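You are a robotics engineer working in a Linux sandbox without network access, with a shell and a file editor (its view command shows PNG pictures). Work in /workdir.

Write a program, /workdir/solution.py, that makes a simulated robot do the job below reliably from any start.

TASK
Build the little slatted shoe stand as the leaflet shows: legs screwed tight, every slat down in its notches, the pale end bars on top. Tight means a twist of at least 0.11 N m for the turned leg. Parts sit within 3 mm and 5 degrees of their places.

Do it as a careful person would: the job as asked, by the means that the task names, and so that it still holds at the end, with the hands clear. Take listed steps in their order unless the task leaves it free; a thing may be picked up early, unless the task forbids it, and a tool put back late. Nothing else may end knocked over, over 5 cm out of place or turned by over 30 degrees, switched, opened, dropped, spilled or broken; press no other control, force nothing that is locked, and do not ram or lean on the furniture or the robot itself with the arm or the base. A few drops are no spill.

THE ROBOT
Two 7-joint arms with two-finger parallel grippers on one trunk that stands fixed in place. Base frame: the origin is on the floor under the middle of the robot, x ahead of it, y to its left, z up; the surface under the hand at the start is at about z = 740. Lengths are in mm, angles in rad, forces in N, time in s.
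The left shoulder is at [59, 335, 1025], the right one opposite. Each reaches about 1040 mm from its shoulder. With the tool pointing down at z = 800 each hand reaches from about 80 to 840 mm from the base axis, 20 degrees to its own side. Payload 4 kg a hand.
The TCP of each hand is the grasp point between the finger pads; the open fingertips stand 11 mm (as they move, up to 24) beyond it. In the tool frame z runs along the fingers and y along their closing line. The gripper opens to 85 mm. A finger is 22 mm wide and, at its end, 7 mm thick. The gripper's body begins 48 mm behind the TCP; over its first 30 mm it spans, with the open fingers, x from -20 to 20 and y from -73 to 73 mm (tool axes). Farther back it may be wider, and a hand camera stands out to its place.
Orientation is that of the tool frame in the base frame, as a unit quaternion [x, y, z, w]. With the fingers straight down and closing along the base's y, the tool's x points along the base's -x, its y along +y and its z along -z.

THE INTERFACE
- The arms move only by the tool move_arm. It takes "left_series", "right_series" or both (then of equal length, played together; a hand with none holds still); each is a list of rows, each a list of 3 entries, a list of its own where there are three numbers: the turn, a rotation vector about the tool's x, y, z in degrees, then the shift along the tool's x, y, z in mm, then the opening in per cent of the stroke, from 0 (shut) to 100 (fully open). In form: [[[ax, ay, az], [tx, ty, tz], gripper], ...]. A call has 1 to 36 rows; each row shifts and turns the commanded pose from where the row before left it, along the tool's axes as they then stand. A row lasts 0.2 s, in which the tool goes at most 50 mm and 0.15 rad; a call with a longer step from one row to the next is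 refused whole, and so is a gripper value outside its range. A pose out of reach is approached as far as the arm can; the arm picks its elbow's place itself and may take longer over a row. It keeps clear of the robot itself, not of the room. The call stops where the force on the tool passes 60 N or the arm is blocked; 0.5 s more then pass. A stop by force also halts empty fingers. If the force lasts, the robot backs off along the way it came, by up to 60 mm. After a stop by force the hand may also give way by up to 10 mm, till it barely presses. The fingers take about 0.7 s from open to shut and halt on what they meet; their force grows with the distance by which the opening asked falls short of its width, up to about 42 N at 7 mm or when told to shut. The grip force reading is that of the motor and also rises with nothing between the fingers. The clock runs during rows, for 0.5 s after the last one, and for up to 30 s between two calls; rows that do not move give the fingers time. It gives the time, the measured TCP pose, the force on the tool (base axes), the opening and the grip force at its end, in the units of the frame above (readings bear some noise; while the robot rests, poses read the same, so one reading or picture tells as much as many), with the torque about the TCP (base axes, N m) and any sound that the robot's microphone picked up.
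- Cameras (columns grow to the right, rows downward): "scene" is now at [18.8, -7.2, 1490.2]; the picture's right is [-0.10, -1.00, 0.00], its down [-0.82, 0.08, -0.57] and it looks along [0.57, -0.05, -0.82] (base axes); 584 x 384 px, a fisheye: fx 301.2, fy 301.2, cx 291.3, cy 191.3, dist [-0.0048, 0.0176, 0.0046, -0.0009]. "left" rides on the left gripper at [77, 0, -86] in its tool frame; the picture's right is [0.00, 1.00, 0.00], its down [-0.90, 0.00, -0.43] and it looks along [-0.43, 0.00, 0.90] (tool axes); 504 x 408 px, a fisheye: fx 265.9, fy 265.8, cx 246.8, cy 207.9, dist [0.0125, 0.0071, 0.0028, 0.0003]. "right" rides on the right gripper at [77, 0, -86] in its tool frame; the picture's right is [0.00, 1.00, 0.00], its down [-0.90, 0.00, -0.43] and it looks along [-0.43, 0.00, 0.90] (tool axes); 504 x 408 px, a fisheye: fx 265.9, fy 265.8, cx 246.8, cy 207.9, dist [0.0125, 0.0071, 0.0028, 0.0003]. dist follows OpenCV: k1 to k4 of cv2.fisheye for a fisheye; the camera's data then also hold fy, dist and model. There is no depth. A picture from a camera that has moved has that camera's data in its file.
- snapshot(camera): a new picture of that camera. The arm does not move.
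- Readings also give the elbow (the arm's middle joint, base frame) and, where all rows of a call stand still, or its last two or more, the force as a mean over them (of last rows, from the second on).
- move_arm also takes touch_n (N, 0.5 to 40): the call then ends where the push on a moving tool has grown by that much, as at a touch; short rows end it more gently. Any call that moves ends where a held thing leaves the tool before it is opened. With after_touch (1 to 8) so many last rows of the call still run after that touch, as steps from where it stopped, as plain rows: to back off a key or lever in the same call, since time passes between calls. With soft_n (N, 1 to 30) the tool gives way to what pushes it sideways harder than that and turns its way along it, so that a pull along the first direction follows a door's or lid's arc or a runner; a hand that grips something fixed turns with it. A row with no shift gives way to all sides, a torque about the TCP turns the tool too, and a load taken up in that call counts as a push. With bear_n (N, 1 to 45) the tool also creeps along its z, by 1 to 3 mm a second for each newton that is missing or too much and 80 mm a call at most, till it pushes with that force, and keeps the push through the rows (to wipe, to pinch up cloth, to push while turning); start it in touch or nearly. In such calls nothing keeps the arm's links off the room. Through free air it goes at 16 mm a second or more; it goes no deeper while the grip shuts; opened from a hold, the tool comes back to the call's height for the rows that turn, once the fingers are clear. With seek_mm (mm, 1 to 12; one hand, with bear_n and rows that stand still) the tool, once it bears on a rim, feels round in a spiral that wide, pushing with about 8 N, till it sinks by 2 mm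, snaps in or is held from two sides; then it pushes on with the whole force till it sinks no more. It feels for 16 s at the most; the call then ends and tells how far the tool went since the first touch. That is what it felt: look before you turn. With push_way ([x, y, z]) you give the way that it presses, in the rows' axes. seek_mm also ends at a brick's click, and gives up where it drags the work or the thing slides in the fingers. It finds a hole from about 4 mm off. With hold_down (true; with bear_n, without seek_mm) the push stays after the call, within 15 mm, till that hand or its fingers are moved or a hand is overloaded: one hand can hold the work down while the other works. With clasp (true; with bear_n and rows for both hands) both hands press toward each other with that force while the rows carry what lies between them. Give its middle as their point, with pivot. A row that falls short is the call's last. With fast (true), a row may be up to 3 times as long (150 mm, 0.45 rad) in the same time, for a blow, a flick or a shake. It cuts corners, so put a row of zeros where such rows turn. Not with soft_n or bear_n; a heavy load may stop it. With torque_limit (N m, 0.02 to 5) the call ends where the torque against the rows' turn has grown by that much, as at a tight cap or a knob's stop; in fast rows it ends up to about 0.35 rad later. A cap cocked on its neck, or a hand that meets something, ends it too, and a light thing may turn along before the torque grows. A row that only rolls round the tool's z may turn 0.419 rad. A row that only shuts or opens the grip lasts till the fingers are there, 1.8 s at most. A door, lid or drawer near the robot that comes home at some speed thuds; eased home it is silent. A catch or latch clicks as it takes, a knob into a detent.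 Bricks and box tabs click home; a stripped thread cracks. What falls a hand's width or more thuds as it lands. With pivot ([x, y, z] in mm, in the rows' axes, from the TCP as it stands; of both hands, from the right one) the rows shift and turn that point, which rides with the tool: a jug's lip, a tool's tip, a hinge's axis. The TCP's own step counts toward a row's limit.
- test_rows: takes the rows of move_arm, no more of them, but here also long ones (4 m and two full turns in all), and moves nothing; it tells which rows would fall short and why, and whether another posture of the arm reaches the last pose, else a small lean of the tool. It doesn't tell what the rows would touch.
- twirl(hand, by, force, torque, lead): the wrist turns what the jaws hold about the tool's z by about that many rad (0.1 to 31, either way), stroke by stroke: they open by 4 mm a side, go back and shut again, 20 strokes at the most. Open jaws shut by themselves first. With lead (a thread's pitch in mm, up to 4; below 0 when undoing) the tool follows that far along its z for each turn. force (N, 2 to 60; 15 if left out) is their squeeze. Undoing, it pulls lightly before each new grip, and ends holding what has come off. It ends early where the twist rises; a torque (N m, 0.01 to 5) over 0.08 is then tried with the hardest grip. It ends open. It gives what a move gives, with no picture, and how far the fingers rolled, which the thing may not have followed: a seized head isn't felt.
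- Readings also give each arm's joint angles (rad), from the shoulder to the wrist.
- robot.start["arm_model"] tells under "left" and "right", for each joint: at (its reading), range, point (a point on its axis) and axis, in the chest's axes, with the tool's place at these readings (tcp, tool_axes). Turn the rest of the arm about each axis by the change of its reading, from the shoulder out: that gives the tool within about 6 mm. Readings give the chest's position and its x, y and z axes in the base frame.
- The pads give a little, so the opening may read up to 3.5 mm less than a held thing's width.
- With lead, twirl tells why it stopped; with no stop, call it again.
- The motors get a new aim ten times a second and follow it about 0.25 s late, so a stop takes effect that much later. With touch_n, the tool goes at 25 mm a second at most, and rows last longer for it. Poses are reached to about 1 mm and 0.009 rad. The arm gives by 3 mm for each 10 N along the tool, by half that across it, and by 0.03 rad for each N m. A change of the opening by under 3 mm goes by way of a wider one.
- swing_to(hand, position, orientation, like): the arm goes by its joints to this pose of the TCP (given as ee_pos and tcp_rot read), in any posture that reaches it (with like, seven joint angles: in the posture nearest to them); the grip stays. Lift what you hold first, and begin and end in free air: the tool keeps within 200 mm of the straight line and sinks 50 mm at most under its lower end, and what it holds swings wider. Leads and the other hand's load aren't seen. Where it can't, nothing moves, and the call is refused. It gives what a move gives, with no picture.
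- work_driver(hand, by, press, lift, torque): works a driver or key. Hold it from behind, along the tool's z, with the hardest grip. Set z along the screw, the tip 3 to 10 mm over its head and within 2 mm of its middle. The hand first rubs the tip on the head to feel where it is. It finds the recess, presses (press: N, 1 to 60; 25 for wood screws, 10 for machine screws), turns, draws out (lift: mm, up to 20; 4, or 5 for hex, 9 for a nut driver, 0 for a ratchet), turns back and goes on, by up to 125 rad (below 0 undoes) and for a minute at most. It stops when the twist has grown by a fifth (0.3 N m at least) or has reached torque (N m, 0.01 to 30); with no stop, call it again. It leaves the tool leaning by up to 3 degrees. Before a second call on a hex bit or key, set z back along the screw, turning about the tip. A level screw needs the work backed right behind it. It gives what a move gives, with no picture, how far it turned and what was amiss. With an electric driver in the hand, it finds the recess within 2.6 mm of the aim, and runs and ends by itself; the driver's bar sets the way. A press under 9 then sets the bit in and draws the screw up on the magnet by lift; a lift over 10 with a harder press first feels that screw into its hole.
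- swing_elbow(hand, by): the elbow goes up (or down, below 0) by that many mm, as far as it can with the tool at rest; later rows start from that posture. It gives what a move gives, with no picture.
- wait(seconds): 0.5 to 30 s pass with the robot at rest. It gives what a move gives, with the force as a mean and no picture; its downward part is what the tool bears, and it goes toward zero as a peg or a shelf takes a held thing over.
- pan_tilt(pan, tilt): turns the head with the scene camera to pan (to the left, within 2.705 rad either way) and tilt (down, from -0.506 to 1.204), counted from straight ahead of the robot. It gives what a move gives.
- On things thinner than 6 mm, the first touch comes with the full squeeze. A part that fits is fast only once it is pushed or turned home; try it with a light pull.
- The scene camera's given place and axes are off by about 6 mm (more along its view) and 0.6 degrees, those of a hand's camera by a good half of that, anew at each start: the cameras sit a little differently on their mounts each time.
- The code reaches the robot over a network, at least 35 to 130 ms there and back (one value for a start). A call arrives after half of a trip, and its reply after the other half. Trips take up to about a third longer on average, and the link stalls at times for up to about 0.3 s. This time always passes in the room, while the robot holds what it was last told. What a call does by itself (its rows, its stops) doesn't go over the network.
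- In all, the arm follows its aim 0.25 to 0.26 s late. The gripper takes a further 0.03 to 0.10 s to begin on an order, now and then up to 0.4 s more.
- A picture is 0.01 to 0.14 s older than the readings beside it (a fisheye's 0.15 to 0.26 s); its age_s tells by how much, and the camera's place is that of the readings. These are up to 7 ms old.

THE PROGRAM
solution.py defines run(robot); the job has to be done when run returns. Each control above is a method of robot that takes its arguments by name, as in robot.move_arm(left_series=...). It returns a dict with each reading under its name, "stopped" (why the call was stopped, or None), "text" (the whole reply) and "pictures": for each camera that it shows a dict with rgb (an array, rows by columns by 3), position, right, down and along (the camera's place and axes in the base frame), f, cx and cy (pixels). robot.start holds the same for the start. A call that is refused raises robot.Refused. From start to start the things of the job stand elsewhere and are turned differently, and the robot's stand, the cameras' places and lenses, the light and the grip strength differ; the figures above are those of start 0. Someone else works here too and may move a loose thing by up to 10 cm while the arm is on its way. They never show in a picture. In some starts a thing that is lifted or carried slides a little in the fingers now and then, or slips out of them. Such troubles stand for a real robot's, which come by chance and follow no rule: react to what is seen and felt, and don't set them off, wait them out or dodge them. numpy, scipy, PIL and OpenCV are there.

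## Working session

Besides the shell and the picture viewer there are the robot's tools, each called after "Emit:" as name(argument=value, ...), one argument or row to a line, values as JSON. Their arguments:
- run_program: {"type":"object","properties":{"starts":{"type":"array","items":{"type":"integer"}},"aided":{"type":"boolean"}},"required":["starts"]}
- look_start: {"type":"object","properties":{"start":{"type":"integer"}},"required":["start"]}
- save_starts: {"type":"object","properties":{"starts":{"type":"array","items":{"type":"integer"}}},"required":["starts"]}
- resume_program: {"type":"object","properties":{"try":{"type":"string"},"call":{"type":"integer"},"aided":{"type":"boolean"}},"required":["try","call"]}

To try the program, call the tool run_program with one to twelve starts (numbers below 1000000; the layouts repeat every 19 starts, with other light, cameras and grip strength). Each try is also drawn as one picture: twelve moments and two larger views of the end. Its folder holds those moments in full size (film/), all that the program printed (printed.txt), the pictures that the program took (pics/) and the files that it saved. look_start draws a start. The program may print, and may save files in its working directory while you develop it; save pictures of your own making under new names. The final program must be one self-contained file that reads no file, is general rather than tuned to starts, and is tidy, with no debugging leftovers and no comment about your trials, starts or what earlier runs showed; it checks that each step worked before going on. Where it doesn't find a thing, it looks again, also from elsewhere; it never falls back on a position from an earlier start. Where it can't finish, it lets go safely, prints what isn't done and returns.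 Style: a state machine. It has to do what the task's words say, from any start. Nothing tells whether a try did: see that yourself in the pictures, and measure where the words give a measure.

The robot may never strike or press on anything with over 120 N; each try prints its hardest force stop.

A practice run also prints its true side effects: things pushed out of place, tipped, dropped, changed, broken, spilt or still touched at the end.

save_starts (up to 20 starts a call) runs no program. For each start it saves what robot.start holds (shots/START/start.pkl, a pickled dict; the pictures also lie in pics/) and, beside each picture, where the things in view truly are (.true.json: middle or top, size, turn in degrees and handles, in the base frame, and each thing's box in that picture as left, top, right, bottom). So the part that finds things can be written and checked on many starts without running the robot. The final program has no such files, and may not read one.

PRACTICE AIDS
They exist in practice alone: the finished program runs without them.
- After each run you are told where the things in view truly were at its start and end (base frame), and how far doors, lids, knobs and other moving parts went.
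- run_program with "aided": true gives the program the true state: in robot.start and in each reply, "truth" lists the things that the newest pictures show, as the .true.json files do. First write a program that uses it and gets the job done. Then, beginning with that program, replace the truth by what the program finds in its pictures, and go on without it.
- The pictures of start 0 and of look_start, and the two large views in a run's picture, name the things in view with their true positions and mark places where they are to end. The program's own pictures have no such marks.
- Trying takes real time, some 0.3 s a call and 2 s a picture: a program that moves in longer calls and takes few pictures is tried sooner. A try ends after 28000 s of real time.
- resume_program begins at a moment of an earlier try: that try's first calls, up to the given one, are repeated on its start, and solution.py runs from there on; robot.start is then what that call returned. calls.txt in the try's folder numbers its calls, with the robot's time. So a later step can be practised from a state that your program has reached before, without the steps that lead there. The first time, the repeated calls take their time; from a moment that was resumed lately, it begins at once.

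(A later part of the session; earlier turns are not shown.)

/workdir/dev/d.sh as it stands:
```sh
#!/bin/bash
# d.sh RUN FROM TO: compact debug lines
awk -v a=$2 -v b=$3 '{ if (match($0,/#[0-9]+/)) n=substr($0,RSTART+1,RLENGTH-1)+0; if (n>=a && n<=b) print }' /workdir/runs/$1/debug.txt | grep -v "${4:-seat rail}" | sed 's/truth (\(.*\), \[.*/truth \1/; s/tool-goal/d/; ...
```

Emit:
run_program(
  starts=[181,182,183,184,185,186,187,188],
  aided=true,
)

```text
start 181: the program ran to its end; ended at 1592 s after 588 calls; force stops 0; side effects: none; picture: runs/027_start181/film.png
truly, at the start (base frame, mm): notched rail middle [591.0, -368.0, 760.0], turned 0.0 degrees; pale end bar middle [655.0, -232.0, 755.0], turned 170.0 degrees; notched rail middle [591.0, -433.0, 760.0], turned 0.0 degrees; pale end bar middle [671.0, -304.0, 755.0], turned 0.0 degrees; slat middle [415.0, 353.0, 756.0], turned 13.0 degrees; slat middle [553.0, 494.0, 747.0], turned -112.0 degrees; slat middle [693.0, 396.0, 756.0], turned 87.0 degrees; slat middle [488.0, 170.0, 756.0], turned -90.0 degrees; slat middle [526.0, 313.0, 756.0], turned -82.0 degrees; slat middle [506.0, 94.0, 756.0], turned -96.0 degrees; slat middle [488.0, -28.0, 756.0], turned -90.0 degrees; slat middle [488.0, -94.0, 756.0], turned -90.0 degrees; slat middle [488.0, -160.0, 756.0], turned -90.0 degrees; slat middle [488.0, -226.0, 756.0], turned -90.0 degrees; slat middle [488.0, -292.0, 756.0], turned -90.0 degrees; turned leg middle [521.0, 221.0, 828.0], turned 128.0 degrees
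truly, at the end (base frame, mm): notched rail middle [583.0, -4.0, 918.0], turned -90.0 degrees; pale end bar middle [645.0, 145.0, 936.0], turned -180.0 degrees; notched rail middle [704.0, -5.0, 918.0], turned 90.0 degrees; pale end bar middle [644.0, -154.0, 936.0], turned 0.0 degrees; slat middle [644.0, 18.0, 931.0], turned -90.0 degrees; slat middle [645.0, -26.0, 931.0], turned -90.0 degrees; slat middle [645.0, 62.0, 931.0], turned 90.0 degrees; slat middle [642.0, -70.0, 931.0], turned -90.0 degrees; slat middle [644.0, 106.0, 931.0], turned -91.0 degrees; slat middle [645.0, 95.0, 789.0], turned -90.0 degrees; slat middle [644.0, 45.0, 789.0], turned -90.0 degrees; slat middle [643.0, -54.0, 789.0], turned -90.0 degrees; slat middle [644.0, -104.0, 789.0], turned -90.0 degrees; slat middle [644.0, -4.0, 789.0], turned -90.0 degrees; slat middle [643.0, -114.0, 931.0], turned -90.0 degrees; turned leg middle [584.0, 145.0, 869.0], turned 129.0 degrees
[   275 s] insert: the slat slipped out of the right hand
[   437 s] drawing the frame by [-24.  12.] mm
[  1592 s] the shoe stand is built

start 182: the program ran to its end; ended at 1923 s after 735 calls; force stops 0; side effects: none; picture: runs/027_start182/film.png
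truly, at the start (base frame, mm): notched rail middle [441.0, -419.0, 760.0], turned 0.0 degrees; pale end bar middle [521.0, -292.0, 755.0], turned 0.0 degrees; notched rail middle [495.0, -564.0, 757.0], turned -164.0 degrees; pale end bar middle [521.0, -354.0, 755.0], turned 0.0 degrees; slat middle [338.0, 318.0, 756.0], turned -90.0 degrees; slat middle [304.0, 408.0, 754.0], turned 112.0 degrees; slat middle [338.0, 186.0, 756.0], turned -90.0 degrees; slat middle [538.0, 208.0, 756.0], turned -6.0 degrees; slat middle [363.0, 88.0, 756.0], turned 175.0 degrees; slat middle [338.0, -12.0, 756.0], turned -90.0 degrees; slat middle [338.0, -78.0, 756.0], turned -90.0 degrees; slat middle [338.0, -144.0, 756.0], turned -90.0 degrees; slat middle [338.0, -210.0, 756.0], turned -90.0 degrees; slat middle [338.0, -276.0, 756.0], turned -90.0 degrees; slat middle [345.0, -352.0, 756.0], turned -103.0 degrees; turned leg middle [630.0, 341.0, 828.0], turned -173.0 degrees
truly, at the end (base frame, mm): notched rail middle [574.0, -68.0, 918.0], turned 90.0 degrees; pale end bar middle [515.0, 82.0, 936.0], turned 0.0 degrees; notched rail middle [452.0, -67.0, 918.0], turned -90.0 degrees; pale end bar middle [513.0, -218.0, 936.0], turned 0.0 degrees; slat middle [513.0, -2.0, 931.0], turned -91.0 degrees; slat middle [514.0, -90.0, 931.0], turned 89.0 degrees; slat middle [514.0, 31.0, 789.0], turned -90.0 degrees; slat middle [515.0, 43.0, 931.0], turned -91.0 degrees; slat middle [513.0, -68.0, 789.0], turned -90.0 degrees; slat middle [513.0, -18.0, 789.0], turned -90.0 degrees; slat middle [513.0, -118.0, 789.0], turned -91.0 degrees; slat middle [514.0, -46.0, 931.0], turned -91.0 degrees; slat middle [512.0, -168.0, 789.0], turned -90.0 degrees; slat middle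 [512.0, -178.0, 931.0], turned -91.0 degrees; slat middle [514.0, -134.0, 931.0], turned -91.0 degrees; turned leg middle [572.0, -219.0, 869.0], turned 98.0 degrees
[   208 s] insert: the slat slipped out of the left hand
[   466 s] grasp: the fingers met something on the way down
[   642 s] set_down: the end bar slipped out of the right hand
[  1412 s] insert: the slat slipped out of the left hand
[  1636 s] grasp: the slat slipped out of the left hand
[  1763 s] verify: upper slat 3 doesn't sit in its place
[  1923 s] the shoe stand is built

start 183: the program ran to its end; ended at 1607 s after 562 calls; force stops 0; side effects: none; picture: runs/027_start183/film.png
truly, at the start (base frame, mm): notched rail middle [491.0, -269.0, 760.0], turned 0.0 degrees; pale end bar middle [571.0, -142.0, 755.0], turned 0.0 degrees; notched rail middle [518.0, -407.0, 756.0], turned -174.0 degrees; pale end bar middle [571.0, -204.0, 755.0], turned 0.0 degrees; slat middle [350.0, 510.0, 756.0], turned -100.0 degrees; slat middle [553.0, 327.0, 756.0], turned 66.0 degrees; slat middle [388.0, 336.0, 756.0], turned -90.0 degrees; slat middle [388.0, 270.0, 756.0], turned -90.0 degrees; slat middle [369.0, 188.0, 756.0], turned 84.0 degrees; slat middle [388.0, 138.0, 756.0], turned -90.0 degrees; slat middle [388.0, 72.0, 756.0], turned -90.0 degrees; slat middle [374.0, -5.0, 756.0], turned -87.0 degrees; slat middle [388.0, -60.0, 756.0], turned -90.0 degrees; slat middle [372.0, -104.0, 756.0], turned 89.0 degrees; slat middle [349.0, -161.0, 756.0], turned 98.0 degrees; turned leg middle [545.0, 617.0, 819.0], turned -25.0 degrees
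truly, at the end (base frame, mm): notched rail middle [504.0, 78.0, 918.0], turned -90.0 degrees; pale end bar middle [564.0, 228.0, 936.0], turned -180.0 degrees; notched rail middle [625.0, 79.0, 918.0], turned 90.0 degrees; pale end bar middle [566.0, -70.0, 936.0], turned 0.0 degrees; slat middle [565.0, 57.0, 931.0], turned -90.0 degrees; slat middle [563.0, 178.0, 789.0], turned 90.0 degrees; slat middle [564.0, 101.0, 931.0], turned -90.0 degrees; slat middle [564.0, 188.0, 931.0], turned -90.0 degrees; slat middle [565.0, 144.0, 931.0], turned 90.0 degrees; slat middle [565.0, 129.0, 789.0], turned -90.0 degrees; slat middle [564.0, 79.0, 789.0], turned -90.0 degrees; slat middle [564.0, 29.0, 789.0], turned -90.0 degrees; slat middle [566.0, -32.0, 931.0], turned -89.0 degrees; slat middle [564.0, 13.0, 931.0], turned 90.0 degrees; slat middle [564.0, -21.0, 789.0], turned 90.0 degrees; turned leg middle [505.0, -71.0, 869.0], turned -81.0 degrees
[   393 s] grasp: the slat slipped out of the left hand
[  1607 s] the shoe stand is built

start 184: the program ran to its end; ended at 1762 s after 676 calls; force stops 0; side effects: none; picture: runs/027_start184/film.png
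truly, at the start (base frame, mm): notched rail middle [491.0, -269.0, 760.0], turned 0.0 degrees; pale end bar middle [571.0, -142.0, 755.0], turned 0.0 degrees; notched rail middle [529.0, -400.0, 757.0], turned 9.0 degrees; pale end bar middle [571.0, -204.0, 755.0], turned 0.0 degrees; slat middle [372.0, 536.0, 756.0], turned -30.0 degrees; slat middle [513.0, 522.0, 756.0], turned 96.0 degrees; slat middle [400.0, 368.0, 756.0], turned 37.0 degrees; slat middle [350.0, 258.0, 756.0], turned 93.0 degrees; slat middle [388.0, 204.0, 756.0], turned -90.0 degrees; slat middle [388.0, 138.0, 756.0], turned -90.0 degrees; slat middle [388.0, 72.0, 756.0], turned -90.0 degrees; slat middle [388.0, 6.0, 756.0], turned -90.0 degrees; slat middle [388.0, -60.0, 756.0], turned -90.0 degrees; slat middle [388.0, -126.0, 756.0], turned -90.0 degrees; slat middle [394.0, -328.0, 756.0], turned 89.0 degrees; turned leg middle [498.0, 370.0, 828.0], turned -5.0 degrees
truly, at the end (base frame, mm): notched rail middle [501.0, 93.0, 918.0], turned -94.0 degrees; pale end bar middle [552.0, -60.0, 936.0], turned -4.0 degrees; notched rail middle [622.0, 84.0, 918.0], turned 86.0 degrees; pale end bar middle [571.0, 239.0, 936.0], turned -4.0 degrees; slat middle [565.0, 154.0, 931.0], turned -94.0 degrees; slat middle [562.0, 111.0, 931.0], turned 86.0 degrees; slat middle [569.0, 199.0, 931.0], turned 86.0 degrees; slat middle [560.0, 67.0, 931.0], turned 86.0 degrees; slat middle [567.0, 188.0, 789.0], turned -94.0 degrees; slat middle [565.0, 138.0, 789.0], turned -94.0 degrees; slat middle [559.0, 39.0, 789.0], turned -94.0 degrees; slat middle [555.0, -11.0, 789.0], turned -94.0 degrees; slat middle [562.0, 89.0, 789.0], turned -93.0 degrees; slat middle [553.0, -21.0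, 931.0], turned -94.0 degrees; slat middle [556.0, 23.0, 931.0], turned 86.0 degrees; turned leg middle [612.0, -65.0, 869.0], turned -57.0 degrees
[   635 s] insert: the leg has slid too far in the fingers
[   838 s] insert: the leg has slid too far in the fingers
[  1204 s] grasp: the slat slipped out of the left hand
[  1534 s] insert: the end bar slipped out of the right hand
[  1623 s] drawing a end bar into the open
[  1762 s] the shoe stand is built

start 185: the program ran to its end; ended at 2110 s after 846 calls; force stops 0; side effects: none; picture: runs/027_start185/film.png
truly, at the start (base frame, mm): notched rail middle [567.0, -407.0, 760.0], turned 2.0 degrees; pale end bar middle [571.0, -292.0, 755.0], turned 0.0 degrees; notched rail middle [491.0, -484.0, 760.0], turned 0.0 degrees; pale end bar middle [571.0, -354.0, 755.0], turned 0.0 degrees; slat middle [388.0, 318.0, 756.0], turned -90.0 degrees; slat middle [575.0, 380.0, 756.0], turned -114.0 degrees; slat middle [389.0, 76.0, 756.0], turned -86.0 degrees; slat middle [388.0, 120.0, 756.0], turned -90.0 degrees; slat middle [504.0, 242.0, 756.0], turned -171.0 degrees; slat middle [347.0, -20.0, 756.0], turned -99.0 degrees; slat middle [388.0, -78.0, 756.0], turned -90.0 degrees; slat middle [388.0, -144.0, 756.0], turned -90.0 degrees; slat middle [388.0, -210.0, 756.0], turned -90.0 degrees; slat middle [388.0, -276.0, 756.0], turned -90.0 degrees; slat middle [487.0, -525.0, 756.0], turned 90.0 degrees; turned leg middle [442.0, 387.0, 828.0], turned -91.0 degrees
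truly, at the end (base frame, mm): notched rail middle [626.0, -54.0, 918.0], turned 89.0 degrees; pale end bar middle [491.0, -275.0, 755.0], turned 180.0 degrees; notched rail middle [504.0, -51.0, 918.0], turned -91.0 degrees; pale end bar middle [562.0, -203.0, 936.0], turned -1.0 degrees; slat middle [568.0, 57.0, 931.0], turned -92.0 degrees; slat middle [565.0, -31.0, 931.0], turned -92.0 degrees; slat middle [566.0, 13.0, 931.0], turned -92.0 degrees; slat middle [566.0, -75.0, 931.0], turned -92.0 degrees; slat middle [568.0, 47.0, 789.0], turned 89.0 degrees; slat middle [566.0, -4.0, 789.0], turned -91.0 degrees; slat middle [565.0, -54.0, 789.0], turned -91.0 degrees; slat middle [564.0, -104.0, 789.0], turned -91.0 degrees; slat middle [562.0, -154.0, 789.0], turned -91.0 degrees; slat middle [563.0, -163.0, 931.0], turned -92.0 degrees; slat middle [564.0, -119.0, 931.0], turned 88.0 degrees; turned leg middle [509.0, 98.0, 869.0], turned -120.0 degrees
[   646 s] insert: leg 3 doesn't go in
[  1719 s] insert: end bar 2 doesn't go in
[  1818 s] end bar 1 is not in its place
[  2016 s] insert: end bar 1 doesn't go in
[  2110 s] the shoe stand is built

start 186: the program ran to its end; ended at 1589 s after 577 calls; force stops 0; side effects: none; picture: runs/027_start186/film.png
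truly, at the start (base frame, mm): notched rail middle [441.0, -319.0, 760.0], turned 0.0 degrees; pale end bar middle [521.0, -192.0, 755.0], turned 0.0 degrees; notched rail middle [451.0, -472.0, 757.0], turned -158.0 degrees; pale end bar middle [535.0, -243.0, 755.0], turned 2.0 degrees; slat middle [502.0, 506.0, 755.0], turned -179.0 degrees; slat middle [326.0, 533.0, 747.0], turned -96.0 degrees; slat middle [352.0, 325.0, 756.0], turned -156.0 degrees; slat middle [237.0, 62.0, 752.0], turned 180.0 degrees; slat middle [342.0, 168.0, 756.0], turned 60.0 degrees; slat middle [338.0, 88.0, 756.0], turned -90.0 degrees; slat middle [338.0, 22.0, 756.0], turned -90.0 degrees; slat middle [338.0, -44.0, 756.0], turned -90.0 degrees; slat middle [338.0, -110.0, 756.0], turned -90.0 degrees; slat middle [338.0, -176.0, 756.0], turned -90.0 degrees; slat middle [298.0, -252.0, 756.0], turned -76.0 degrees; turned leg middle [579.0, 443.0, 828.0], turned -79.0 degrees
truly, at the end (base frame, mm): notched rail middle [460.0, 32.0, 918.0], turned -90.0 degrees; pale end bar middle [522.0, 181.0, 936.0], turned 0.0 degrees; notched rail middle [581.0, 31.0, 918.0], turned 90.0 degrees; pale end bar middle [520.0, -119.0, 936.0], turned 0.0 degrees; slat middle [522.0, 53.0, 931.0], turned 90.0 degrees; slat middle [520.0, 9.0, 931.0], turned -90.0 degrees; slat middle [521.0, 97.0, 931.0], turned 90.0 degrees; slat middle [522.0, -34.0, 931.0], turned -90.0 degrees; slat middle [521.0, 142.0, 931.0], turned 90.0 degrees; slat middle [521.0, 82.0, 789.0], turned -90.0 degrees; slat middle [521.0, 132.0, 789.0], turned -90.0 degrees; slat middle [520.0, -68.0, 789.0], turned -90.0 degrees; slat middle [521.0, -18.0, 789.0], turned -90.0 degrees; slat middle [521.0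, 32.0, 789.0], turned -90.0 degrees; slat middle [521.0, -79.0, 931.0], turned -90.0 degrees; turned leg middle [460.0, -118.0, 869.0], turned -138.0 degrees
[   205 s] grasp: the fingers shut at 0 mm, not at 26 mm
[   607 s] insert: the leg slipped out of the right hand
solution.py:1919: UserWarning: Gimbal lock detected. Setting third angle to zero since it is not possible to uniquely determine all angles.
  state = handlers[state]()
[  1589 s] the shoe stand is built

start 187: the program ran to its end; ended at 1628 s after 612 calls; force stops 0; side effects: none; picture: runs/027_start187/film.png
truly, at the start (base frame, mm): notched rail middle [591.0, -418.0, 760.0], turned 0.0 degrees; pale end bar middle [671.0, -292.0, 755.0], turned 0.0 degrees; notched rail middle [598.0, -559.0, 757.0], turned 164.0 degrees; pale end bar middle [671.0, -354.0, 755.0], turned 0.0 degrees; slat middle [586.0, 271.0, 756.0], turned -100.0 degrees; slat middle [694.0, 373.0, 756.0], turned 104.0 degrees; slat middle [492.0, 417.0, 753.0], turned -72.0 degrees; slat middle [488.0, 120.0, 756.0], turned -90.0 degrees; slat middle [488.0, 54.0, 756.0], turned -90.0 degrees; slat middle [488.0, -12.0, 756.0], turned -90.0 degrees; slat middle [488.0, -78.0, 756.0], turned -90.0 degrees; slat middle [488.0, -144.0, 756.0], turned -90.0 degrees; slat middle [488.0, -210.0, 756.0], turned -90.0 degrees; slat middle [488.0, -276.0, 756.0], turned -90.0 degrees; slat middle [488.0, -342.0, 756.0], turned -90.0 degrees; turned leg middle [466.0, 252.0, 828.0], turned -7.0 degrees
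truly, at the end (base frame, mm): notched rail middle [568.0, -53.0, 918.0], turned -91.0 degrees; pale end bar middle [631.0, 96.0, 936.0], turned -1.0 degrees; notched rail middle [689.0, -54.0, 918.0], turned 89.0 degrees; pale end bar middle [627.0, -204.0, 936.0], turned -1.0 degrees; slat middle [630.0, 13.0, 931.0], turned -90.0 degrees; slat middle [629.0, -31.0, 931.0], turned 89.0 degrees; slat middle [629.0, -75.0, 931.0], turned -91.0 degrees; slat middle [629.0, 57.0, 931.0], turned -91.0 degrees; slat middle [630.0, 45.0, 789.0], turned -91.0 degrees; slat middle [630.0, -4.0, 789.0], turned -91.0 degrees; slat middle [629.0, -54.0, 789.0], turned -91.0 degrees; slat middle [628.0, -104.0, 789.0], turned -91.0 degrees; slat middle [628.0, -154.0, 789.0], turned -91.0 degrees; slat middle [628.0, -164.0, 931.0], turned -91.0 degrees; slat middle [627.0, -120.0, 931.0], turned -90.0 degrees; turned leg middle [690.0, 95.0, 869.0], turned -5.0 degrees
[   368 s] drawing the frame by [-36.  12.] mm
[   395 s] drawing the frame by [-4.  0.] mm
[   426 s] insert: the leg has slid too far in the fingers
[  1628 s] the shoe stand is built

start 188: the program ran to its end; ended at 1667 s after 624 calls; force stops 0; side effects: none; picture: runs/027_start188/film.png
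truly, at the start (base frame, mm): notched rail middle [591.0, -319.0, 760.0], turned 0.0 degrees; pale end bar middle [671.0, -192.0, 755.0], turned 0.0 degrees; notched rail middle [622.0, -438.0, 759.0], turned -175.0 degrees; pale end bar middle [717.0, -246.0, 755.0], turned -8.0 degrees; slat middle [702.0, 465.0, 756.0], turned -158.0 degrees; slat middle [490.0, 390.0, 756.0], turned -19.0 degrees; slat middle [564.0, 471.0, 756.0], turned -1.0 degrees; slat middle [424.0, 363.0, 756.0], turned -175.0 degrees; slat middle [488.0, 154.0, 756.0], turned -90.0 degrees; slat middle [488.0, 88.0, 756.0], turned -90.0 degrees; slat middle [488.0, 22.0, 756.0], turned -90.0 degrees; slat middle [488.0, -44.0, 756.0], turned -90.0 degrees; slat middle [488.0, -110.0, 756.0], turned -90.0 degrees; slat middle [488.0, -176.0, 756.0], turned -90.0 degrees; slat middle [488.0, -242.0, 756.0], turned -90.0 degrees; turned leg middle [805.0, 311.0, 828.0], turned 175.0 degrees
truly, at the end (base frame, mm): notched rail middle [579.0, 26.0, 918.0], turned -91.0 degrees; pale end bar middle [643.0, 174.0, 936.0], turned 179.0 degrees; notched rail middle [700.0, 23.0, 918.0], turned 89.0 degrees; pale end bar middle [636.0, -126.0, 936.0], turned -1.0 degrees; slat middle [639.0, 3.0, 931.0], turned -91.0 degrees; slat middle [642.0, 135.0, 931.0], turned -91.0 degrees; slat middle [640.0, 47.0, 931.0], turned -91.0 degrees; slat middle [641.0, 90.0, 931.0], turned 89.0 degrees; slat middle [641.0, 123.0, 789.0], turned -91.0 degrees; slat middle [640.0, 73.0, 789.0], turned -91.0 degrees; slat middle [639.0, 23.0, 789.0], turned -91.0 degrees; slat middle [638.0, -26.0, 789.0], turned -91.0 degrees; slat middle [636.0, -76.0, 789.0], turned -91.0 degrees; slat middle [637.0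, -41.0, 931.0], turned -92.0 degrees; slat middle [638.0, -86.0, 931.0], turned -91.0 degrees; turned leg middle [582.0, 175.0, 869.0], turned 145.0 degrees
[   368 s] drawing the frame by [-28. -12.] mm
[  1084 s] look: the rail isn't where it was
[  1537 s] insert: the stand isn't where it was
[  1666 s] the shoe stand is built
```

```bash
cd /workdir; grep -E "^>>" runs/027_start185/debug.txt | tail -22; bash dev/d.sh 027_start185 600 850 | grep -v "fit frame" | cut -c1-175 | head -150
```

```text
>> #293 loose: 6 x slat, 3 x leg, 2 x rail, 2 x end bar
>> #313 leg 3 is in
>> #333 leg 2 is in
>> #346 a leg is set down to be taken anew
>> #367 leg 1 is in
>> #395 rail 2 is in
>> #417 rail 1 is in
>> #445 upper slat 6 is in
>> #464 upper slat 1 is in
>> #482 upper slat 2 is in
>> #500 upper slat 5 is in
>> #518 upper slat 3 is in
>> #537 upper slat 4 is in
>> #565 end bar 1 is in
>> #649 insert: end bar 2 doesn't go in
>> #655 a end bar is set down to be taken anew
>> #699 end bar 1 is not in its place
>> #699 loose: 0 x slat, 0 x leg, 0 x rail, 1 x end bar
>> #803 insert: end bar 1 doesn't go in
>> #809 a end bar is set down to be taken anew
>> #835 loose: 0 x slat, 0 x leg, 0 x rail, 1 x end bar
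>> #846 the shoe stand is built
 #601 as_before 0.96 -0.2 0 -22.3 | -0 -0.8 0 change -0.76 -0.03 0.10 | 0.00 -0.02 -0.39 mid [568.98 99.64 963.2 ] truth [570, 100, 962], 179
 #601 fit rail 0.84 n14 503.3 -48 918 | -91.4 0.1 -0 moved 0.01 0.01 -0.00 | 0.00 0.00 0.01
 #601 fit rail 0.81 n64 624.9 -51.4 918 | 88.5 -0.1 -0 moved 0.00 -0.08 0.04 | -0.04 -0.00 -0.00
== #605 t=1646 real=1679 measure 
 #608 measure 0.94 -0.1 0.9 -26 | -0.2 -1.2 0 change 0.03 0.89 -3.67 | 0.01 -0.44 -0.22 mid [ 390.2 -123.11 782.34] truth [391, -124, 781], 90
== #608 t=1652 real=1684 insert 
 #610 as_before 0.98 -0.1 0 -26 | -0 -1.2 0 change -0.67 0.12 -0.00 | 0.00 0.17 -0.28 mid [568.6 100.99 964.64] truth [570, 101, 964], 178
 #610 fit rail 0.69 n19 503.4 -47.3 918 | -91.4 0.1 -0 moved -0.23 -0.08 -0.05 | -0.02 0.00 -0.02
 #610 fit rail 0.92 n67 625.2 -50.7 918 | 88.6 -0.1 -0 moved 0.00 0.01 0.02 | -0.02 -0.00 -0.02
 #615 as_before 0.99 -0.1 -0 -26 | -0 -1.2 0 change -0.60 -0.27 -0.05 | -0.00 0.02 -0.36 mid [570.25 100.79 963.84] truth [571, 101, 962], 179
 #615 fit rail 0.88 n14 503.2 -47.5 918 | -91.5 0.1 -0 moved 0.00 -0.08 0.01 | 0.01 0.01 0.06
 #615 fit rail 0.89 n67 625.1 -51 918 | 88.5 -0.1 -0.1 moved 0.00 -0.11 0.01 | -0.11 -0.00 0.03
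 #620 as_before 0.97 -0.1 0 -26 | -0 -1.2 0 change -0.72 0.14 -0.02 | -0.00 0.17 -0.31 mid [567.5 103.19 963.54] truth [568, 103, 963], 178
 #620 fit rail 0.88 n15 503.4 -47.4 918 | -91.4 0.1 -0 moved -0.06 -0.02 -0.01 | -0.00 -0.00 -0.03
 #620 fit rail 0.93 n67 625.1 -50.7 918 | 88.6 -0.1 0 moved -0.00 0.06 -0.03 | 0.02 0.00 -0.05
 #625 as_before 0.97 -0.1 -0 -26 | -0 -1.2 0 change -0.57 -0.26 0.06 | 0.00 -1.48 -0.43 mid [566.8 99.15 963.04] truth [568, 99, 962], 178
== #625 t=1679 real=1713 measure 
 #628 measure 0.77 -0.1 0.8 -26 | -0.5 -1.4 0 change -0.00 0.84 -0.02 | -0.00 -0.25 -0.54 mid [ 390.49 -122.94 782.41] truth [391, -123, 782], 90
== #628 t=1686 real=1718 insert 
 #630 fit rail 0.81 n15 503.3 -47.2 918 | -91.4 0.1 -0 moved -0.02 -0.03 0.00 | -0.02 -0.01 -0.07
 #630 fit rail 0.91 n67 625.1 -50.3 918 | 88.6 -0.1 0.1 moved -0.00 0.02 0.00 | 0.05 0.00 -0.01
 #635 fit rail 0.84 n14 503.1 -47.2 918 | -91.3 0.1 -0 moved -0.00 -0.02 0.00 | -0.02 0.00 0.02
 #635 fit rail 0.85 n67 624.9 -50.4 918 | 88.6 -0.1 0 moved -0.00 -0.02 -0.02 | 0.00 0.00 -0.01
 #640 fit rail 0.83 n16 503.5 -47 918 | -91.3 0.1 -0 moved -0.01 0.02 -0.01 | -0.01 -0.00 -0.01
 #640 fit rail 0.96 n66 625.2 -50.2 917.9 | 88.6 -0.1 0.1 moved -0.00 0.02 -0.03 | 0.05 0.01 -0.01
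 #645 fit rail 0.87 n14 503.5 -47 918 | -91.3 0.1 -0 moved 0.02 0.16 -0.03 | 0.00 0.00 0.05
 #645 fit rail 0.94 n67 625 -50.1 917.9 | 88.6 -0.1 0.1 moved -0.00 0.03 -0.04 | 0.08 0.01 -0.01
>> #649 insert: end bar 2 doesn't go in
== #649 t=1719 real=1751 recover 
== #650 t=1720 real=1753 set_down 
 #652 feel True d [ 0.63 -0.02 6.42] rot [0.34 0.39 0.16] F [-0.2 -0.5 0.4] T [-0.02 -0.05 0.03] z 781.9 stretch 521 q7 13/-24
>> #655 a end bar is set down to be taken anew
 #656 fit end bar 0.94 n105 567.2 204.5 756.4 | 179.1 0 0.8 moved -0.92 -0.18 0.87 | 0.79 0.03 -0.67
 #656 fit end bar 0.92 n105 567.2 204.6 755.5 | 179.1 -0 0 moved 0.06 -0.08 0.01 | 0.00 -0.00 -0.02
== #656 t=1731 real=1762 survey 
 still upper slat 1 True 0.58 n75
 seat upper slat 3 False -0.92 2.56 -0.22 | -1.39 1.25 -1.15
 still upper slat 3 False 0.76 n138
 still upper slat 3 True 0.42 n226
 seat upper slat 4 False 0.41 2.78 0.60 | -1.26 0.41 -0.69
 still upper slat 4 False 0.77 n140
 still upper slat 4 True 0.39 n228
 still upper slat 6 True 0.57 n75
 seat end bar 1 False -0.55 3.45 -0.11 | -0.58 1.44 -0.23
 still end bar 1 False 0.88 n131
 seat end bar 1 False -0.70 3.67 0.90 | 1.54 -0.26 -0.15
 still end bar 1 False 0.88 n295
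>> #699 end bar 1 is not in its place
 seat end bar 2 True -1.23 -0.29 1.90 | 0.60 0.15 -0.10
>> #699 loose: 0 x slat, 0 x leg, 0 x rail, 1 x end bar
== #699 t=1818 real=1824 choose 
== #699 t=1818 real=1824 look right end bar -> end bar 1 part 567.2 205 755.5 | 179.2 -0 0 grasp 20.2 0 22.8 | 0 20 0 open 50
 #701 fit end bar 0.96 n94 566.3 204.6 755.4 | 179.2 -0.2 -0.3 moved 0.89 0.43 -0.09 | -0.28 -0.16 0.03
 #701 fit end bar 0.96 n94 566.3 204.5 755.5 | 179.3 -0 -0 moved 0.04 0.03 -0.00 | -0.00 -0.00 0.00
== #701 t=1824 real=1827 grasp 
 #704 feel False d [-0.25 0.3 -0.11] rot [-0.09 -0.19 -0.07] F [-1.4 -0.1 -0.3] T [-0.03 -0.01 -0.01] z 778.2 stretch 663 q7 -59/-66
== #706 t=1833 real=1833 measure 
 #707 measure 0.90 -11.5 -0.3 -28.7 | -0.3 -19.8 0.1 change 0.22 -0.32 -0.02 | 0.00 -0.03 -0.25 mid [566.98 205.02 785.01] truth [568, 205, 785], 179
== #707 t=1833 real=1834 insert 
 #709 as_before 0.75 -11.5 -0 -28.7 | -0 -19.8 0 change 1.15 0.01 -0.73 | -0.00 -2.45 -0.05 mid [ 561.02 -199.26 963.96] truth [562, -199, 961], 179
== #709 t=1839 real=1838 measure 
 #712 measure 0.80 -9.2 -0 -32.5 | 0 -27.5 -0 change 0.86 -0.00 -4.29 | -0.00 -7.65 0.02 mid [566.52 204.51 780.02] truth [569, 204, 779], 179
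== #712 t=1846 real=1844 insert 
 #714 as_before 0.99 -9.2 0 -32.5 | 0 -27.5 -0 change -0.29 -0.15 -0.26 | -0.00 -0.67 -0.16 mid [ 561.58 -198.83 963.68] truth [564, -199, 963], 179
 #714 fit rail 0.86 n11 503.1 -50.1 918.1 | -91.3 0.1 -0 moved -0.39 -0.16 0.09 | 0.01 0.01 -0.01
 #714 fit rail 0.88 n59 624.8 -54 918.2 | 88.6 -0.1 0 moved -0.36 0.09 0.25 | 0.00 0.00 0.06
 #718 feel True d [-0.09 -1.51 19.8 ] rot [-0.3 0.29 -0.1 ] F [-1.2 -3.6 -0.6] T [-0.07 0.07 0.01] z 973.6 stretch 422 q7 -31/-34
 #719 feel True d [-0.29 -1.51 19.4 ] rot [-0.44 0.77 -0.01] F [-1.5 -2.4 1.9] T [-0.03 0.03 0.01] z 973.2 stretch 420 q7 -32/-34
 #721 as_before 0.98 -9.2 0 -32.5 | 0 -27.5 -0 change -0.33 -0.21 0.03 | -0.00 -0.25 0.03 mid [ 560.12 -201.33 963.23] truth [562, -201, 963], 179
 #721 fit rail 0.91 n12 503.3 -50.4 918.1 | -91.3 0.1 -0 moved -0.22 -0.23 0.08 | 0.00 0.01 -0.00
 #721 fit rail 0.95 n53 625.2 -53.9 918.1 | 88.6 -0.1 0 moved -0.21 0.02 0.17 | 0.01 -0.02 0.01
 #725 feel True d [-0.03 -1.53 19.7 ] rot [-0.24 0.29 0.08] F [-2.1 -3. 0.2] T [-0.1 -0.05 0.03] z 973.5 stretch 422 q7 -31/-34
 #726 feel True d [-0.43 -1.53 19.5 ] rot [-0.24 0.54 0.08] F [-2.1 -2.4 1.2] T [-0.09 -0.1 0.04] z 973.3 stretch 421 q7 -32/-34
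 #728 as_before 0.98 -9.2 0 -32.5 | 0 -27.5 -0 change 0.07 -0.21 0.14 | 0.00 0.02 0.02 mid [ 560.57 -201.87 963.48] truth [562, -202, 964], 179
 #728 fit rail 0.90 n11 503.3 -50.5 918.1 | -91.3 0.1 -0 moved -0.31 -0.12 0.07 | 0.00 0.01 -0.04
 #728 fit rail 0.90 n55 625 -54 918.1 | 88.7 -0.1 0 moved -0.16 0.07 0.16 | -0.01 -0.02 0.03
 #732 feel True d [ 0.2 -1.52 19.2 ] rot [-0.2 0.18 -0.11] F [-1.2 -2. 1. ] T [-0.09 -0.01 0. ] z 973 stretch 423 q7 -31/-34
 #733 feel True d [-0. -1.32 19.1 ] rot [-0.23 0.43 -0. ] F [-1.9 -2.4 1.1] T [-0.07 -0.03 0.02] z 972.9 stretch 421 q7 -31/-34
 #735 as_before 0.97 -9.2 -0 -32.5 | 0 -27.5 -0 change -0.32 -0.04 0.32 | 0.00 -0.01 -0.23 mid [ 560.62 -201.48 963.33] truth [562, -202, 964], 179
 #735 fit rail 0.87 n11 503.5 -50.4 918.1 | -91.3 0.1 -0 moved -0.27 -0.19 0.07 | 0.00 0.01 0.01
 #735 fit rail 0.92 n53 625.3 -53.9 918.1 | 88.6 -0.1 -0 moved -0.18 0.03 0.18 | -0.02 -0.02 0.02
 #739 feel True d [ 0.31 -1.68 18.9 ] rot [-0.21 0.07 -0.04] F [-0.6 -3.1 0.5] T [-0.07 -0.03 0.04] z 972.7 stretch 423 q7 -31/-34
 #740 feel True d [ 0.31 -1.68 18.7 ] rot [-0.24 0.18 0.07] F [-1.2 -3.5 1.3] T [-0.06 -0.09 0.03] z 972.5 stretch 423 q7 -31/-34
== #741 t=1900 real=1907 measure 
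 #744 measure 0.86 -9.5 -0.2 -32.4 | 0.2 -27.5 -0.1 change -0.23 -0.19 0.19 | -0.00 -0.02 0.21 mid [564.63 204.72 781.42] truth [566, 205, 782], 179
== #744 t=1906 real=1913 insert 
 #746 as_before 0.98 -9.5 0 -32.4 | 0 -27.5 -0 change 0.22 0.02 0.51 | -0.00 -0.04 -0.03 mid [ 561.85 -200.46 962.73] truth [563, -201, 964], 179
 #746 fit rail 0.88 n11 503.5 -50.4 918.1 | -91.3 0.1 -0 moved -0.19 -0.20 0.06 | 0.00 0.01 -0.01
 #746 fit rail 0.91 n53 625.3 -53.9 918.1 | 88.6 -0.1 0 moved -0.13 0.06 0.17 | -0.00 -0.02 0.03
 #750 feel True d [ 0.22 -1.61 18.5 ] rot [-0.28 0.16 -0.21] F [-0.8 -3.5 1.3] T [-0.04 -0.13 0. ] z 972.1 stretch 422 q7 -32/-34
 #751 feel True d [ 0.02 -1.61 18. ] rot [-0.19 0.27 -0.07] F [-0.3 -3.2 0.6] T [-0.03 -0.08 0.04] z 971.6 stretch 421 q7 -33/-34
 #753 as_before 0.85 -9.5 0 -32.4 | 0 -27.5 -0 change 0.01 -0.22 0.38 | 0.00 0.60 -0.02 mid [ 559.91 -201.42 963.07] truth [561, -201, 965], 179
 #753 fit rail 0.87 n12 503.3 -50.1 918.1 | -91.3 0.1 -0 moved -0.14 -0.17 0.05 | -0.00 0.01 -0.04
 #753 fit rail 0.93 n55 625.1 -53.6 918.1 | 88.7 -0.1 0 moved -0.34 0.02 0.14 | 0.01 -0.02 0.01
 #757 feel True d [-0.47 -2.02 17.5 ] rot [-0.2 0.52 -0.11] F [-0.2 -2.9 0.4] T [-0.11 -0.02 0.05] z 971.1 stretch 419 q7 -33/-34
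 #758 feel True d [-0.57 -2.12 17.6 ] rot [-0.01 0.27 0.06] F [-1.4 -3.3 0.7] T [-0.09 -0.08 0.01] z 971.2 stretch 420 q7 -32/-34
 #760 as_before 0.90 -9.5 0 -32.4 | 0 -27.5 -0 change 0.30 0.14 0.77 | -0.00 0.28 -0.16 mid [ 560.86 -200.36 962.92] truth [562, -200, 965], 179
 #760 fit rail 0.89 n12 503.5 -50.4 918.1 | -91.4 0.1 -0 moved -0.17 -0.01 0.05 | -0.01 0.01 -0.01
 #760 fit rail 0.93 n53 625.1 -54 918.1 | 88.5 -0.1 0 moved -0.17 0.07 0.16 | -0.01 -0.02 0.04
 #764 feel True d [-0.13 -1.45 17.5 ] rot [-0.08 0.16 0.01] F [-0.5 -2.6 1.1] T [-0.07 -0.09 0.06] z 971.1 stretch 421 q7 -33/-34
 #765 feel True d [-0.13 -1.45 17.4 ] rot [-0.22 0.16 0.09] F [-0.6 -2.9 1.1] T [-0.03 -0.1 0.02] z 971 stretch 421 q7 -33/-34
 #767 as_before 0.85 -9.5 -0 -32.4 | 0 -27.5 -0 change -0.03 0.02 0.47 | 0.00 0.55 -0.10 mid [ 560.71 -200.86 962.47] truth [562, -201, 965], 179
 #767 fit rail 0.86 n11 503 -49.8 918.1 | -91.6 0.1 -0 moved -0.24 -0.14 0.06 | 0.01 0.01 -0.02
 #767 fit rail 0.92 n53 624.7 -53.8 918.1 | 88.4 -0.1 0 moved -0.12 0.06 0.15 | -0.01 -0.02 0.03
 #771 feel True d [-0.45 -1.68 17.3 ] rot [-0.15 0.16 -0.04] F [-1.2 -3.3 1.1] T [-0.08 -0.04 0. ] z 970.9 stretch 420 q7 -33/-34
 #772 feel True d [-0.45 -1.58 17.2 ] rot [-0.15 0.41 -0.04] F [-1.9 -2.6 1. ] T [-0.04 -0.12 -0.02] z 970.8 stretch 419 q7 -34/-34
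== #773 t=1961 real=1977 measure 
 #776 measure 0.87 -10 -0 -30.1 | -0.1 -28.1 0.1 change 0.61 -0.03 2.26 | -0.00 -0.57 -0.11 mid [565.77 204.66 783.08] truth [567, 205, 783], 180
== #776 t=1968 real=1982 insert 
 #778 fit rail 0.83 n10 503 -49 918.1 | -91.5 0.1 -0 moved -0.25 -0.17 0.07 | 0.00 0.01 -0.02
 #778 fit rail 0.89 n54 624.7 -53.2 918.1 | 88.4 -0.1 -0 moved -0.40 0.05 0.14 | -0.03 -0.02 0.03
 #783 fit rail 0.87 n9 502.9 -49.3 918.1 | -91.5 0.1 -0 moved -0.43 -0.13 0.10 | 0.01 0.01 -0.00
 #783 fit rail 0.94 n53 624.7 -53.5 918.1 | 88.4 -0.1 0 moved -0.20 0.05 0.16 | 0.00 -0.02 0.04
 #787 feel True d [-0.37 -1.5 21.58] rot [-0.35 0.18 -0.19] F [-2.1 -2.2 1.4] T [-0.07 0.03 0.05] z 972.7 stretch 420 q7 -35/-34
 #788 feel True d [-0.77 -1.7 19.78] rot [-0.29 0.54 0.06] F [-1.7 -2.8 1.5] T [-0.03 -0.04 0.01] z 970.9 stretch 417 q7 -36/-35
 #790 fit rail 0.87 n9 503 -49.5 918.1 | -91.5 0.1 -0 moved -0.39 -0.06 0.08 | 0.00 0.01 -0.01
 #790 fit rail 0.93 n53 624.6 -53.6 918.1 | 88.4 -0.1 -0 moved -0.17 0.06 0.16 | -0.02 -0.02 0.05
 #794 feel True d [-0.63 -1.71 19.88] rot [-0.07 0.28 0.13] F [-0.8 -3.5 0.5] T [-0.1 -0.09 0.03] z 971 stretch 418 q7 -35/-35
 #795 feel True d [-0.73 -1.71 19.88] rot [-0.07 0.31 0.13] F [-0.2 -2.4 1.3] T [-0.09 -0.12 0.07] z 971 stretch 418 q7 -35/-35
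 #797 fit rail 0.87 n9 502.7 -49.2 918.1 | -91.6 0.1 -0 moved -0.38 -0.14 0.09 | 0.00 0.01 -0.02
 #797 fit rail 0.96 n53 624.5 -53.4 918.2 | 88.4 -0.1 -0 moved -0.18 0.06 0.18 | -0.02 -0.02 0.04
 #801 feel True d [-0.13 -1.49 20.98] rot [-0.18 -0.3 0.07] F [-0.6 -2.7 0.9] T [-0.05 0. -0.04] z 972.1 stretch 422 q7 -34/-34
 #802 feel True d [-0.13 -1.99 19.58] rot [-0.17 0.06 0.07] F [-1.6 -3.3 1.5] T [-0.06 -0.12 0.06] z 970.7 stretch 419 q7 -35/-35
>> #803 insert: end bar 1 doesn't go in
== #803 t=2016 real=2037 recover 
== #804 t=2018 real=2039 set_down 
 #806 feel True d [-0.15 -0.14 6.04] rot [0.03 0.05 0.06] F [-0.6 -1. 0.3] T [-0.02 -0.1 0. ] z 777.4 stretch 267 q7 -25/-23
>> #809 a end bar is set down to be taken anew
 #810 fit end bar 0.97 n94 489.4 -274.9 755.6 | 179.8 -0.2 -0.7 moved 0.38 -0.52 0.08 | -0.69 -0.16 0.01
 #810 fit end bar 0.97 n94 489.3 -275 755.5 | 179.8 -0 -0 moved 0.06 0.06 0.00 | -0.00 -0.00 -0.00
== #810 t=2028 real=2047 survey 
 still end bar 2 True 0.45 n137
 seat end bar 1 True -0.78 0.89 1.39 | -1.26 0.67 0.23
>> #835 loose: 0 x slat, 0 x leg, 0 x rail, 1 x end bar
== #835 t=2076 real=2079 choose 
== #835 t=2076 real=2079 inspect 
 still end bar 2 True 0.32 n232
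>> #846 the shoe stand is built
end real=2101 cpu=202
```

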